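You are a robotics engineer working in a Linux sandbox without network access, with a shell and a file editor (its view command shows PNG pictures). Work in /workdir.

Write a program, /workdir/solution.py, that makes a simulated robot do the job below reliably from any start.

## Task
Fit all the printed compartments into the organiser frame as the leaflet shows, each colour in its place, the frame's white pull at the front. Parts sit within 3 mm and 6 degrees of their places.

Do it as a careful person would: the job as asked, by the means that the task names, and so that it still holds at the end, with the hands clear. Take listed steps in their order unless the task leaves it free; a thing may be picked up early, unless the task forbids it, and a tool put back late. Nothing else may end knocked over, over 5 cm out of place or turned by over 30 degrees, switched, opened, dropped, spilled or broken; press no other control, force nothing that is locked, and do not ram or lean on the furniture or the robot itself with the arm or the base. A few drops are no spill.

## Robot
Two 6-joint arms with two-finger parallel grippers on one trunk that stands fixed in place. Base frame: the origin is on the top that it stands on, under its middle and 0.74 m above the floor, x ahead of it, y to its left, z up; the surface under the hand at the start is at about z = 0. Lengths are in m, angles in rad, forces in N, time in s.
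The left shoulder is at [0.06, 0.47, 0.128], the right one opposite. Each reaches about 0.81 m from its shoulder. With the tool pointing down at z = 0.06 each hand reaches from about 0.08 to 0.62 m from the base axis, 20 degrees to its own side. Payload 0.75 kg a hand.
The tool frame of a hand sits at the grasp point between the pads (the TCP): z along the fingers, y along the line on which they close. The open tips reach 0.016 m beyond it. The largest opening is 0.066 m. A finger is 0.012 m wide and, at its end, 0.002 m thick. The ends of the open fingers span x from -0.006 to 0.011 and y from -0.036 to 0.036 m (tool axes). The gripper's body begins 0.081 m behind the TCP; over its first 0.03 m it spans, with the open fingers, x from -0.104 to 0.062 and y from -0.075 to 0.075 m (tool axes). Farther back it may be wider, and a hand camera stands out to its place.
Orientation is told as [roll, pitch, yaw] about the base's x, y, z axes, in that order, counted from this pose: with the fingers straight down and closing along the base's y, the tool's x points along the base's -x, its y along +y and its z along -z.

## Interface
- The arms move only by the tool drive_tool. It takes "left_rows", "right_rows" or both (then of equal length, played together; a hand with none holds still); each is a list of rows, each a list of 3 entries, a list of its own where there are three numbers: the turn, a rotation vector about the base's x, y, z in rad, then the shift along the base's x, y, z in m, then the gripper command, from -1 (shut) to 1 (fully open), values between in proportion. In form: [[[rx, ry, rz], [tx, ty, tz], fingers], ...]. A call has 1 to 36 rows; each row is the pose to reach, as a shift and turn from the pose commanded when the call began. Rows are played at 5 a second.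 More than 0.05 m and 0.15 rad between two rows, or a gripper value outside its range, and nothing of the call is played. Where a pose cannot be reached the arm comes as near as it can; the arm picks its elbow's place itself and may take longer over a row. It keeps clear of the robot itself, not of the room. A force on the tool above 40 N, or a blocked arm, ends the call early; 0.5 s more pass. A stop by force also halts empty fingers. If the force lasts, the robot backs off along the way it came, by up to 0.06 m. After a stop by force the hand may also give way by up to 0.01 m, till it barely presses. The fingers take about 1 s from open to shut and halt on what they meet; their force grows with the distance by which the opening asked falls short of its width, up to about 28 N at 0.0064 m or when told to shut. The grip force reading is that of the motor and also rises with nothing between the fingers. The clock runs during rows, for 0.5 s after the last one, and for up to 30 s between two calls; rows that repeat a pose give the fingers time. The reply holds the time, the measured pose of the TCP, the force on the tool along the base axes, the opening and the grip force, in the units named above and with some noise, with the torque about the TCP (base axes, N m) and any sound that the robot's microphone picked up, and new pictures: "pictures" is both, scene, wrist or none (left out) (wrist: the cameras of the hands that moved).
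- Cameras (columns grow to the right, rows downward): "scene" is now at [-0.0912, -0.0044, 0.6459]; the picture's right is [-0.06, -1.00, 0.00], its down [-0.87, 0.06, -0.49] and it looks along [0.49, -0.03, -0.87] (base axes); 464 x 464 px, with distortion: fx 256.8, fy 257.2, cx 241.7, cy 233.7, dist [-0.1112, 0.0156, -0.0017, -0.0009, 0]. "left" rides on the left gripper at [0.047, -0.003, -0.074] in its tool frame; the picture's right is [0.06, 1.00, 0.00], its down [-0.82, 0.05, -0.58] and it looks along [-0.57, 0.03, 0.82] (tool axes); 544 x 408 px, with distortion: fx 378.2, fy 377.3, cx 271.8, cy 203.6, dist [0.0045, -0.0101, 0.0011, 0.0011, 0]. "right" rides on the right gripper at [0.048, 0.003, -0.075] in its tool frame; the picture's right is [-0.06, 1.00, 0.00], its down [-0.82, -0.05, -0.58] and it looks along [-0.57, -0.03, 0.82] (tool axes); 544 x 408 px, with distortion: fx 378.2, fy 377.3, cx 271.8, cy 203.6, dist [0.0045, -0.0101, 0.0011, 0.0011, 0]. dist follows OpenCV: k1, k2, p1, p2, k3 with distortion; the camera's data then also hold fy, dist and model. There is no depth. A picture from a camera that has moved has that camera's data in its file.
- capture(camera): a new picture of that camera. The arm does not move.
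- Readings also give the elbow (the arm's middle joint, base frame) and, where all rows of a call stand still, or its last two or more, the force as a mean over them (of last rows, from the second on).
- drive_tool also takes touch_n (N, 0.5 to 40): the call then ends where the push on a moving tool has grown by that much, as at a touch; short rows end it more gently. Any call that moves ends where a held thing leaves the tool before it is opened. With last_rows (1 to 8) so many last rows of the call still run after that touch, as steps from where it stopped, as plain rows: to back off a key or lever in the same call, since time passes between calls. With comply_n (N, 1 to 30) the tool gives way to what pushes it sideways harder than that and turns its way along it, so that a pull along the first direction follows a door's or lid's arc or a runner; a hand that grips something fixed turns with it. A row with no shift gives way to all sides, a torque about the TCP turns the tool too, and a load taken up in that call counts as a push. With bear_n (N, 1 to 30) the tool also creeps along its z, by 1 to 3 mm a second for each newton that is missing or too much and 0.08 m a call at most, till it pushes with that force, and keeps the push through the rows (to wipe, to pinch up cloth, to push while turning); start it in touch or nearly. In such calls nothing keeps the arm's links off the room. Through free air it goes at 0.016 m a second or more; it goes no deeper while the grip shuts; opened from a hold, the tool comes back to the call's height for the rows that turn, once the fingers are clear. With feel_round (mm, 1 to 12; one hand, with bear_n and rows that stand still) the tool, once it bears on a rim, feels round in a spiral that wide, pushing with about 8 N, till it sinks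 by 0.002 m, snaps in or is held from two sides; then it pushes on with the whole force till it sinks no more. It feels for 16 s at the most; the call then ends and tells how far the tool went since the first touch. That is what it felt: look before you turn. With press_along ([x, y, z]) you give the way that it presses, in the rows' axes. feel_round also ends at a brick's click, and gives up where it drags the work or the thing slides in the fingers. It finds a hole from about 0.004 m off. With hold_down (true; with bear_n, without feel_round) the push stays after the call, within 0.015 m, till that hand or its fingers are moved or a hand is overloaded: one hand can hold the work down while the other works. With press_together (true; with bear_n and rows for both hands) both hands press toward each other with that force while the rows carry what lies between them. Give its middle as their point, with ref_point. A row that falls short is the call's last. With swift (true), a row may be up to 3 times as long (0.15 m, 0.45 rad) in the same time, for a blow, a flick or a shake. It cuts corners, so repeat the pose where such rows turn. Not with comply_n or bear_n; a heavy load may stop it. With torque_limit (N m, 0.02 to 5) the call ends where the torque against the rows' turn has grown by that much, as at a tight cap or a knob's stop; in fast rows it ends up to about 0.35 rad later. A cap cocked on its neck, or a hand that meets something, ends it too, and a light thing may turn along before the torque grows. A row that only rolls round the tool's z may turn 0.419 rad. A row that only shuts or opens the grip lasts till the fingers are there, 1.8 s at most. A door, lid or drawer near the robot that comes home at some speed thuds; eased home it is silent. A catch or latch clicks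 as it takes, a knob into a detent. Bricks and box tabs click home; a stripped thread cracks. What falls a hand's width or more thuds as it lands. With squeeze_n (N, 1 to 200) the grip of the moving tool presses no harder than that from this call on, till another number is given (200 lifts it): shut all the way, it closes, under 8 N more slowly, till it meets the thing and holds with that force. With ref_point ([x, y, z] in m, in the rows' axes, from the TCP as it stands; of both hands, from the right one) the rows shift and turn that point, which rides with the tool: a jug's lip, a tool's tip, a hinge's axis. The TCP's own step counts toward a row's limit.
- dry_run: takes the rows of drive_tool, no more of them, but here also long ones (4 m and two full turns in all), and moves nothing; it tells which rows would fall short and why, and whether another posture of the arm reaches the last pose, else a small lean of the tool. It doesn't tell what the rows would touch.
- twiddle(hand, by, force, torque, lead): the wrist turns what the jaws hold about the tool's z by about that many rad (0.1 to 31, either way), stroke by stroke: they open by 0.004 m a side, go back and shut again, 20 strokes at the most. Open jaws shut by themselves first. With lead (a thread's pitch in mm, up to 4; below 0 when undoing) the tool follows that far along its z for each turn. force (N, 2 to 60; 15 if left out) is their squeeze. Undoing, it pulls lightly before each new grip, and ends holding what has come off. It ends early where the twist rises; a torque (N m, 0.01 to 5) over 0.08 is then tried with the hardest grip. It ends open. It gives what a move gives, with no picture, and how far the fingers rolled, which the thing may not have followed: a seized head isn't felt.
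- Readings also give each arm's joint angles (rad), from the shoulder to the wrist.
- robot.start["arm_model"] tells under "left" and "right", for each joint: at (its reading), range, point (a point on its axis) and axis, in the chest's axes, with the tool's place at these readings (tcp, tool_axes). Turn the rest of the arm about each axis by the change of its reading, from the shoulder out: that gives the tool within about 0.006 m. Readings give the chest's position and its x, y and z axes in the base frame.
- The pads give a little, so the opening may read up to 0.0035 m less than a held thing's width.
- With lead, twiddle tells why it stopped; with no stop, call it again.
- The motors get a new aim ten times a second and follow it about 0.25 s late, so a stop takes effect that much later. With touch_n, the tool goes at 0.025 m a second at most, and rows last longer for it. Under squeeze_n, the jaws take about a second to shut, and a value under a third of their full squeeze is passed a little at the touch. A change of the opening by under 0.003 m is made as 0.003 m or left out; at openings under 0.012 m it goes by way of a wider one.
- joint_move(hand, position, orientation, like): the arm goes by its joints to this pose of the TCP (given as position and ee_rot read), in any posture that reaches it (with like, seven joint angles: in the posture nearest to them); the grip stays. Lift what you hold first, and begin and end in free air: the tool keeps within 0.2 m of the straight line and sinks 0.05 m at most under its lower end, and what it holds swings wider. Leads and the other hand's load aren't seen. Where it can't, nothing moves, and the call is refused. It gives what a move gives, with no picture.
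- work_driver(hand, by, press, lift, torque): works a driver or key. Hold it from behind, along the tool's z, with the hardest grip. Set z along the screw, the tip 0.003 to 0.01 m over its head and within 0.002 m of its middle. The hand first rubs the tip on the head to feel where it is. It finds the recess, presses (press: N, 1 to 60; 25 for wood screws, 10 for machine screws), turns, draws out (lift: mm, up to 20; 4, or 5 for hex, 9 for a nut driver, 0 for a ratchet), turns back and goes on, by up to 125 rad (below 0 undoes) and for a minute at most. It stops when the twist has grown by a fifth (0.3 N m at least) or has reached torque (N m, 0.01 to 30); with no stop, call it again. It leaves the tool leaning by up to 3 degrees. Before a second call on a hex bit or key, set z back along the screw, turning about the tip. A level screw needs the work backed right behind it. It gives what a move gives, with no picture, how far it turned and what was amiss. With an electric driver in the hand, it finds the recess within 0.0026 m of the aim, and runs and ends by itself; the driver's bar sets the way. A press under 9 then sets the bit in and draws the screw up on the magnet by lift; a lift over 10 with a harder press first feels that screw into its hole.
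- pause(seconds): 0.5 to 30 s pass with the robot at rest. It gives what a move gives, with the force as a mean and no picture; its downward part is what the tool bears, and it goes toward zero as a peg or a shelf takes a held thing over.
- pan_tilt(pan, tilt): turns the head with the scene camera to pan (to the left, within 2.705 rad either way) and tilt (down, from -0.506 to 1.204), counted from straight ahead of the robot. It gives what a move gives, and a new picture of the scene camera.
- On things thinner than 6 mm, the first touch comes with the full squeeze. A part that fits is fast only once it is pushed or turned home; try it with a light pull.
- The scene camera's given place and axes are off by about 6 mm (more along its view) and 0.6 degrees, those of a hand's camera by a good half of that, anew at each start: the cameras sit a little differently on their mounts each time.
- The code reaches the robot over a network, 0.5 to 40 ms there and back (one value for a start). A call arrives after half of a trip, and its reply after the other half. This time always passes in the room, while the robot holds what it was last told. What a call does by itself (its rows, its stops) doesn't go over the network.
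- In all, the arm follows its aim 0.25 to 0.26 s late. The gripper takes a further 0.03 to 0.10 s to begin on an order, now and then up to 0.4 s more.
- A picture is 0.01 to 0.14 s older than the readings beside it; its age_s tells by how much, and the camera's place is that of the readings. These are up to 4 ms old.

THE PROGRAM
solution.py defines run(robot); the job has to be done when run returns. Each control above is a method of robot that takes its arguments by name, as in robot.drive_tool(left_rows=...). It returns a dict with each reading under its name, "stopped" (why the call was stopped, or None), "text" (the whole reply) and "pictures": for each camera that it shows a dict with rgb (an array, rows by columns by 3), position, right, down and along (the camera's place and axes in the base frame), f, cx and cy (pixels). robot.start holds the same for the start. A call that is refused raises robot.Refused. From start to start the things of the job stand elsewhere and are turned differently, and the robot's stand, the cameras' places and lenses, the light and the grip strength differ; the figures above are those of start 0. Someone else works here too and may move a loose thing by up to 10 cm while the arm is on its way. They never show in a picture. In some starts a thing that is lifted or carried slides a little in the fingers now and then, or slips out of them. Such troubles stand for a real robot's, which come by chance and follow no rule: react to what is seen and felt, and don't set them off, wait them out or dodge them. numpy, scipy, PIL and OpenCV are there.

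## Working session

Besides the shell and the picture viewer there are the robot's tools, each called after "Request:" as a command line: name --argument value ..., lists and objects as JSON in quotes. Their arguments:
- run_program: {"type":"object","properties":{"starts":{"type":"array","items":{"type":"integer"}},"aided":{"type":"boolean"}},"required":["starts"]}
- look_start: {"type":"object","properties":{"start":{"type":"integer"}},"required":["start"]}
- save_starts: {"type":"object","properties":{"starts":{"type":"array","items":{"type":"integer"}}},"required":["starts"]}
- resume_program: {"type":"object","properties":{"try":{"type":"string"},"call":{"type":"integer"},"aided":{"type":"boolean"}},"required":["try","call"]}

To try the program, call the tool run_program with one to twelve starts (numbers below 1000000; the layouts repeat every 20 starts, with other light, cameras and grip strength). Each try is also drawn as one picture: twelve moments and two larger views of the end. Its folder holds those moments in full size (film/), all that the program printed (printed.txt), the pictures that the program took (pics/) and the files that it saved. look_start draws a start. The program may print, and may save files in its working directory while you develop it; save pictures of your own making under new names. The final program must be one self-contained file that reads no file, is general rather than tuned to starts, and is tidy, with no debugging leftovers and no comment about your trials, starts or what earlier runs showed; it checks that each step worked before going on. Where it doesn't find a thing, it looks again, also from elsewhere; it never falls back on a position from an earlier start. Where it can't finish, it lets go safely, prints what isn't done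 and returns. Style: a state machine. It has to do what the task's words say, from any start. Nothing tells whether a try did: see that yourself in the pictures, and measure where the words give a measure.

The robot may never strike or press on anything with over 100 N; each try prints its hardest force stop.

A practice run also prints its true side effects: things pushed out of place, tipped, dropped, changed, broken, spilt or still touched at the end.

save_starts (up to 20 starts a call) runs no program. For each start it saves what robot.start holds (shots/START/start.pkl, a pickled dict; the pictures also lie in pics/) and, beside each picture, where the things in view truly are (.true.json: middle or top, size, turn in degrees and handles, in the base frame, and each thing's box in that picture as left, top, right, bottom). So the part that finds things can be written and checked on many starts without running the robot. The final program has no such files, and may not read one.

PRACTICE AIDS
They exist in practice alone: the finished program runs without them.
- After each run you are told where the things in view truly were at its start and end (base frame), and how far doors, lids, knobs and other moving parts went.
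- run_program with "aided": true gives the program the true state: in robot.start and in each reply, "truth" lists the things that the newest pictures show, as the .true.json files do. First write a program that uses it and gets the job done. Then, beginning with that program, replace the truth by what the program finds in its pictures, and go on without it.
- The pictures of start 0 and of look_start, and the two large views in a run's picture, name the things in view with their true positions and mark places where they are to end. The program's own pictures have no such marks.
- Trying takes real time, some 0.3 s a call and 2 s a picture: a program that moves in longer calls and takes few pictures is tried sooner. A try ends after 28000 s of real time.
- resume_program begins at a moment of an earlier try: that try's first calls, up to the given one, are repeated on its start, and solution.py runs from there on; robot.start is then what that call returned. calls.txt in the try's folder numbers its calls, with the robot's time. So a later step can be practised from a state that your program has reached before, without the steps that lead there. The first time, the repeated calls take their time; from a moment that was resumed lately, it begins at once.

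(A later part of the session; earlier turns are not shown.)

View /workdir/dev/look229.png

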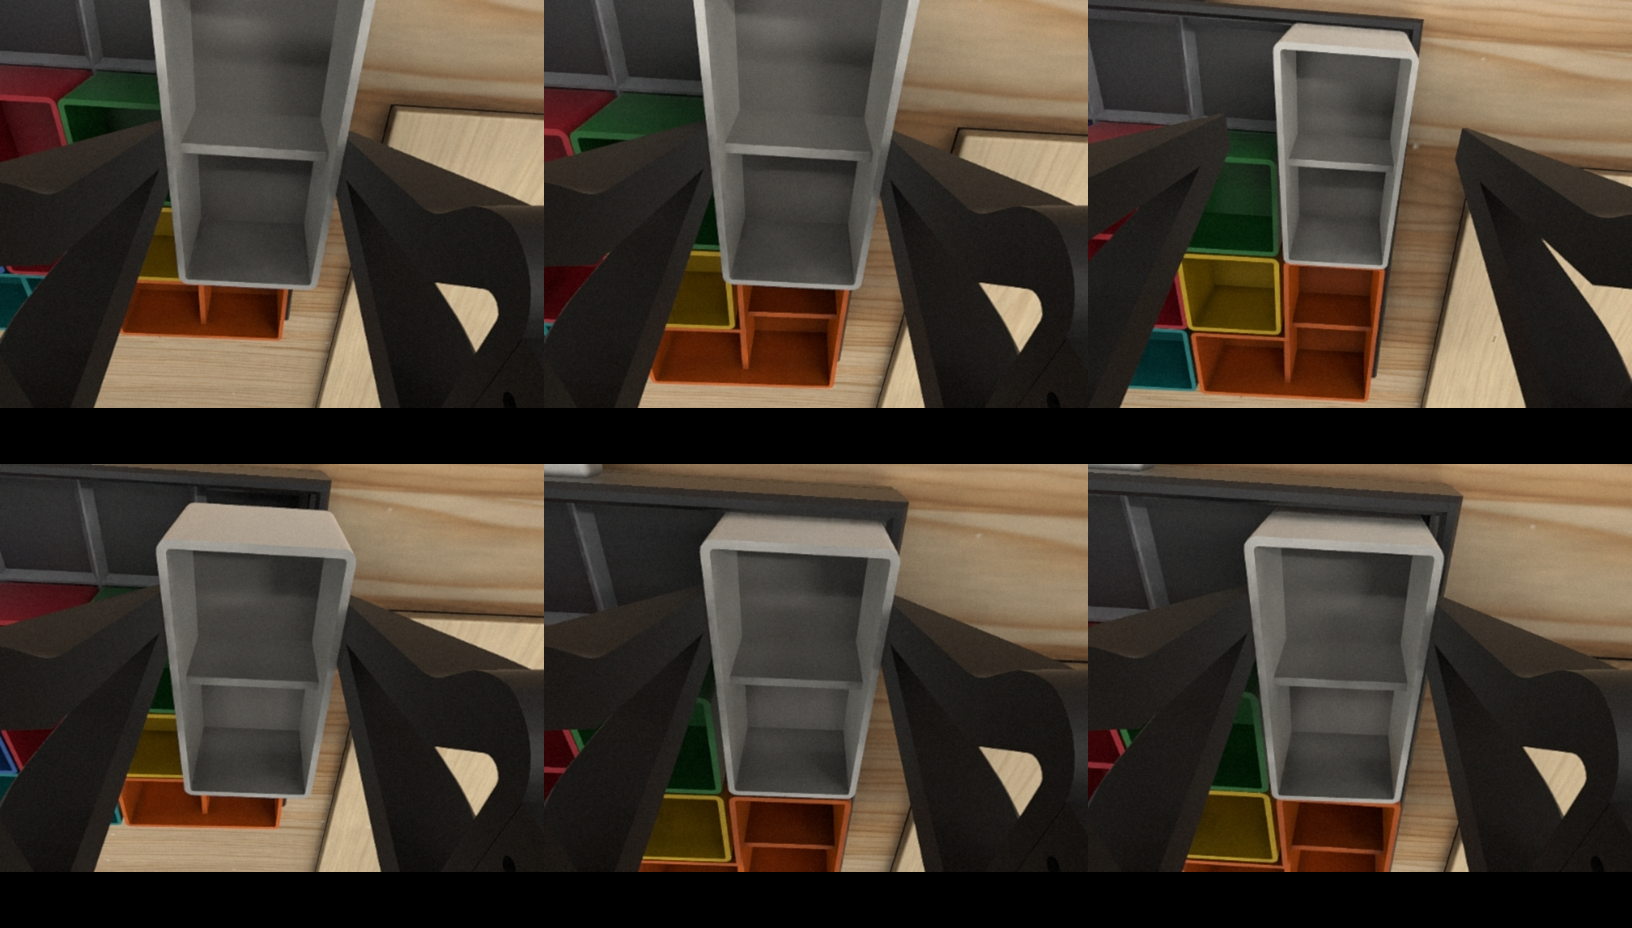

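View /workdir/dev/look227.png

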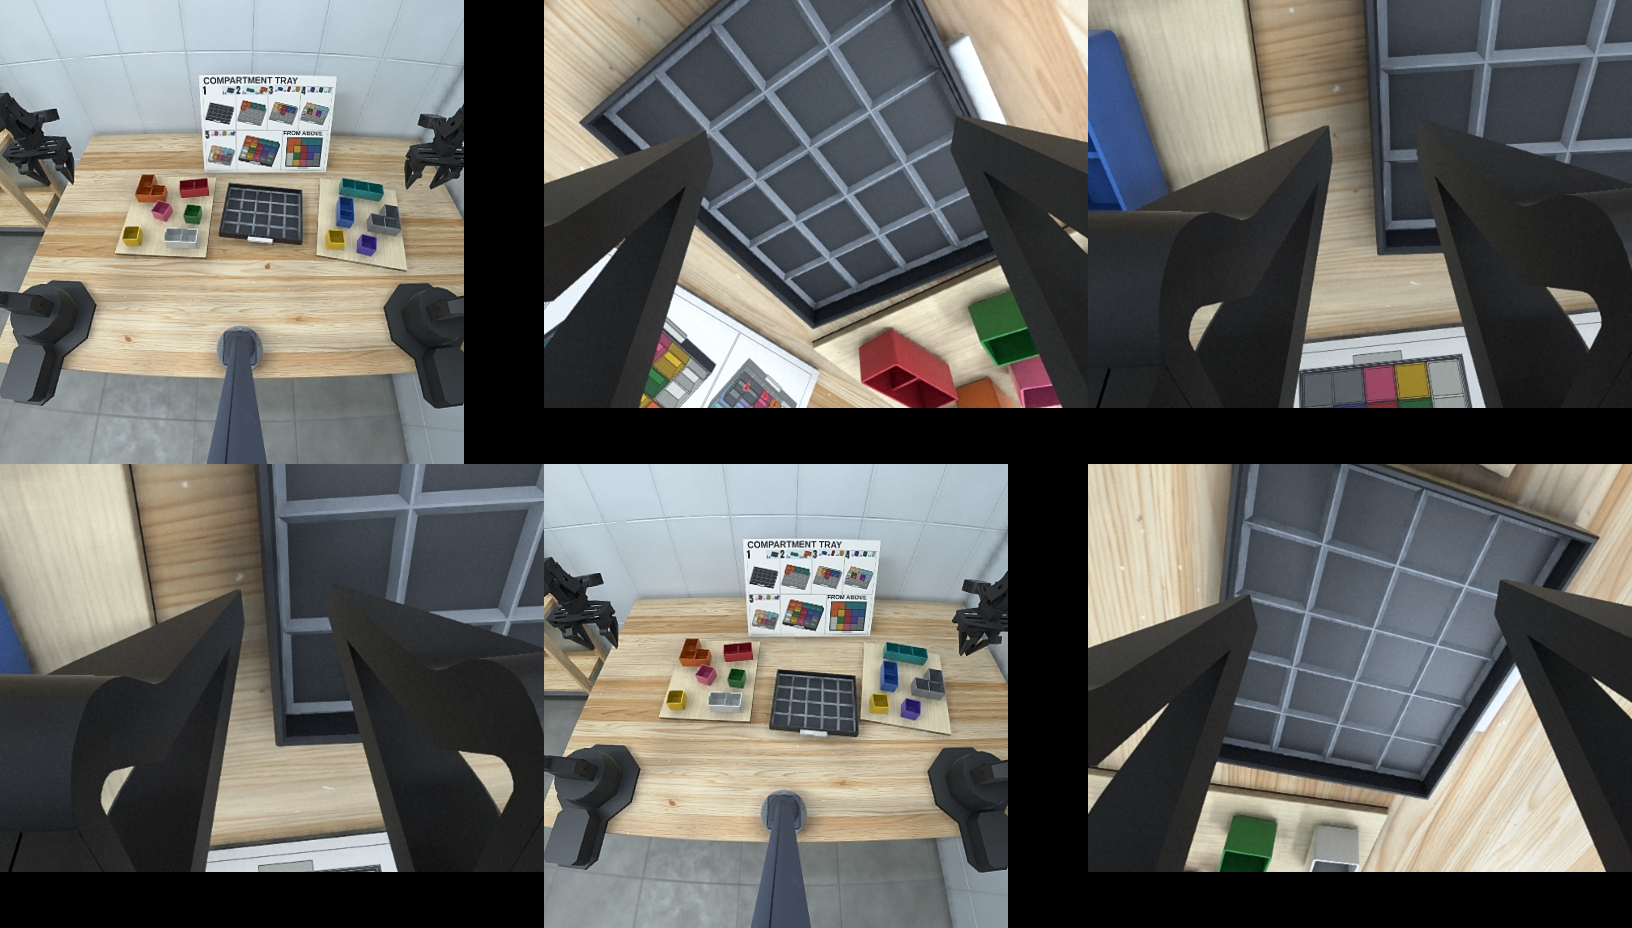

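```bash
cd /workdir && cmp solution.py runs/028_start229/solution.py && cmp solution.py runs/027_start210/solution.py && echo "same file as tried" && cp solution.py dev/final_b.py; grep -nE "open\(|imwrite|imread|pickle|truth|import " solution.py; grep -nE "print\(" solution.py; grep -niE "#.*(start [0-9]|trial|earlier|debug|todo|hack)" solution.py; python3 -m pyflakes solution.py 2>&1 | head; cat runs/02[78]_*/printed.txt | sed -E 's/the (blue|purple|orange|green|white) part/the part/; s/row [0-9]+/row/' | sort | uniq -c
```

```text
same file as tried
15:import cv2
16:import numpy as np
17:from scipy.spatial.transform import Rotation
1442:                print(f"{state.__name__}: {setback}")
1451:        print("Not done: " + "; ".join(undone) if undone else "All compartments are fitted.")
python3.13: No module named pyflakes
     24 All compartments are fitted.
      2 carry: the right arm stopped: stopped in row (right hand): the held thing left the tool; the commanded pose is now the measured one
      7 grip: the part is not where it was
      1 lower: the part does not go into its place
      1 slide_frame: the fingers missed the frame's wall
      2 slide_frame: the frame is not where it was
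      1 survey: the left arm stopped: out of reach
```

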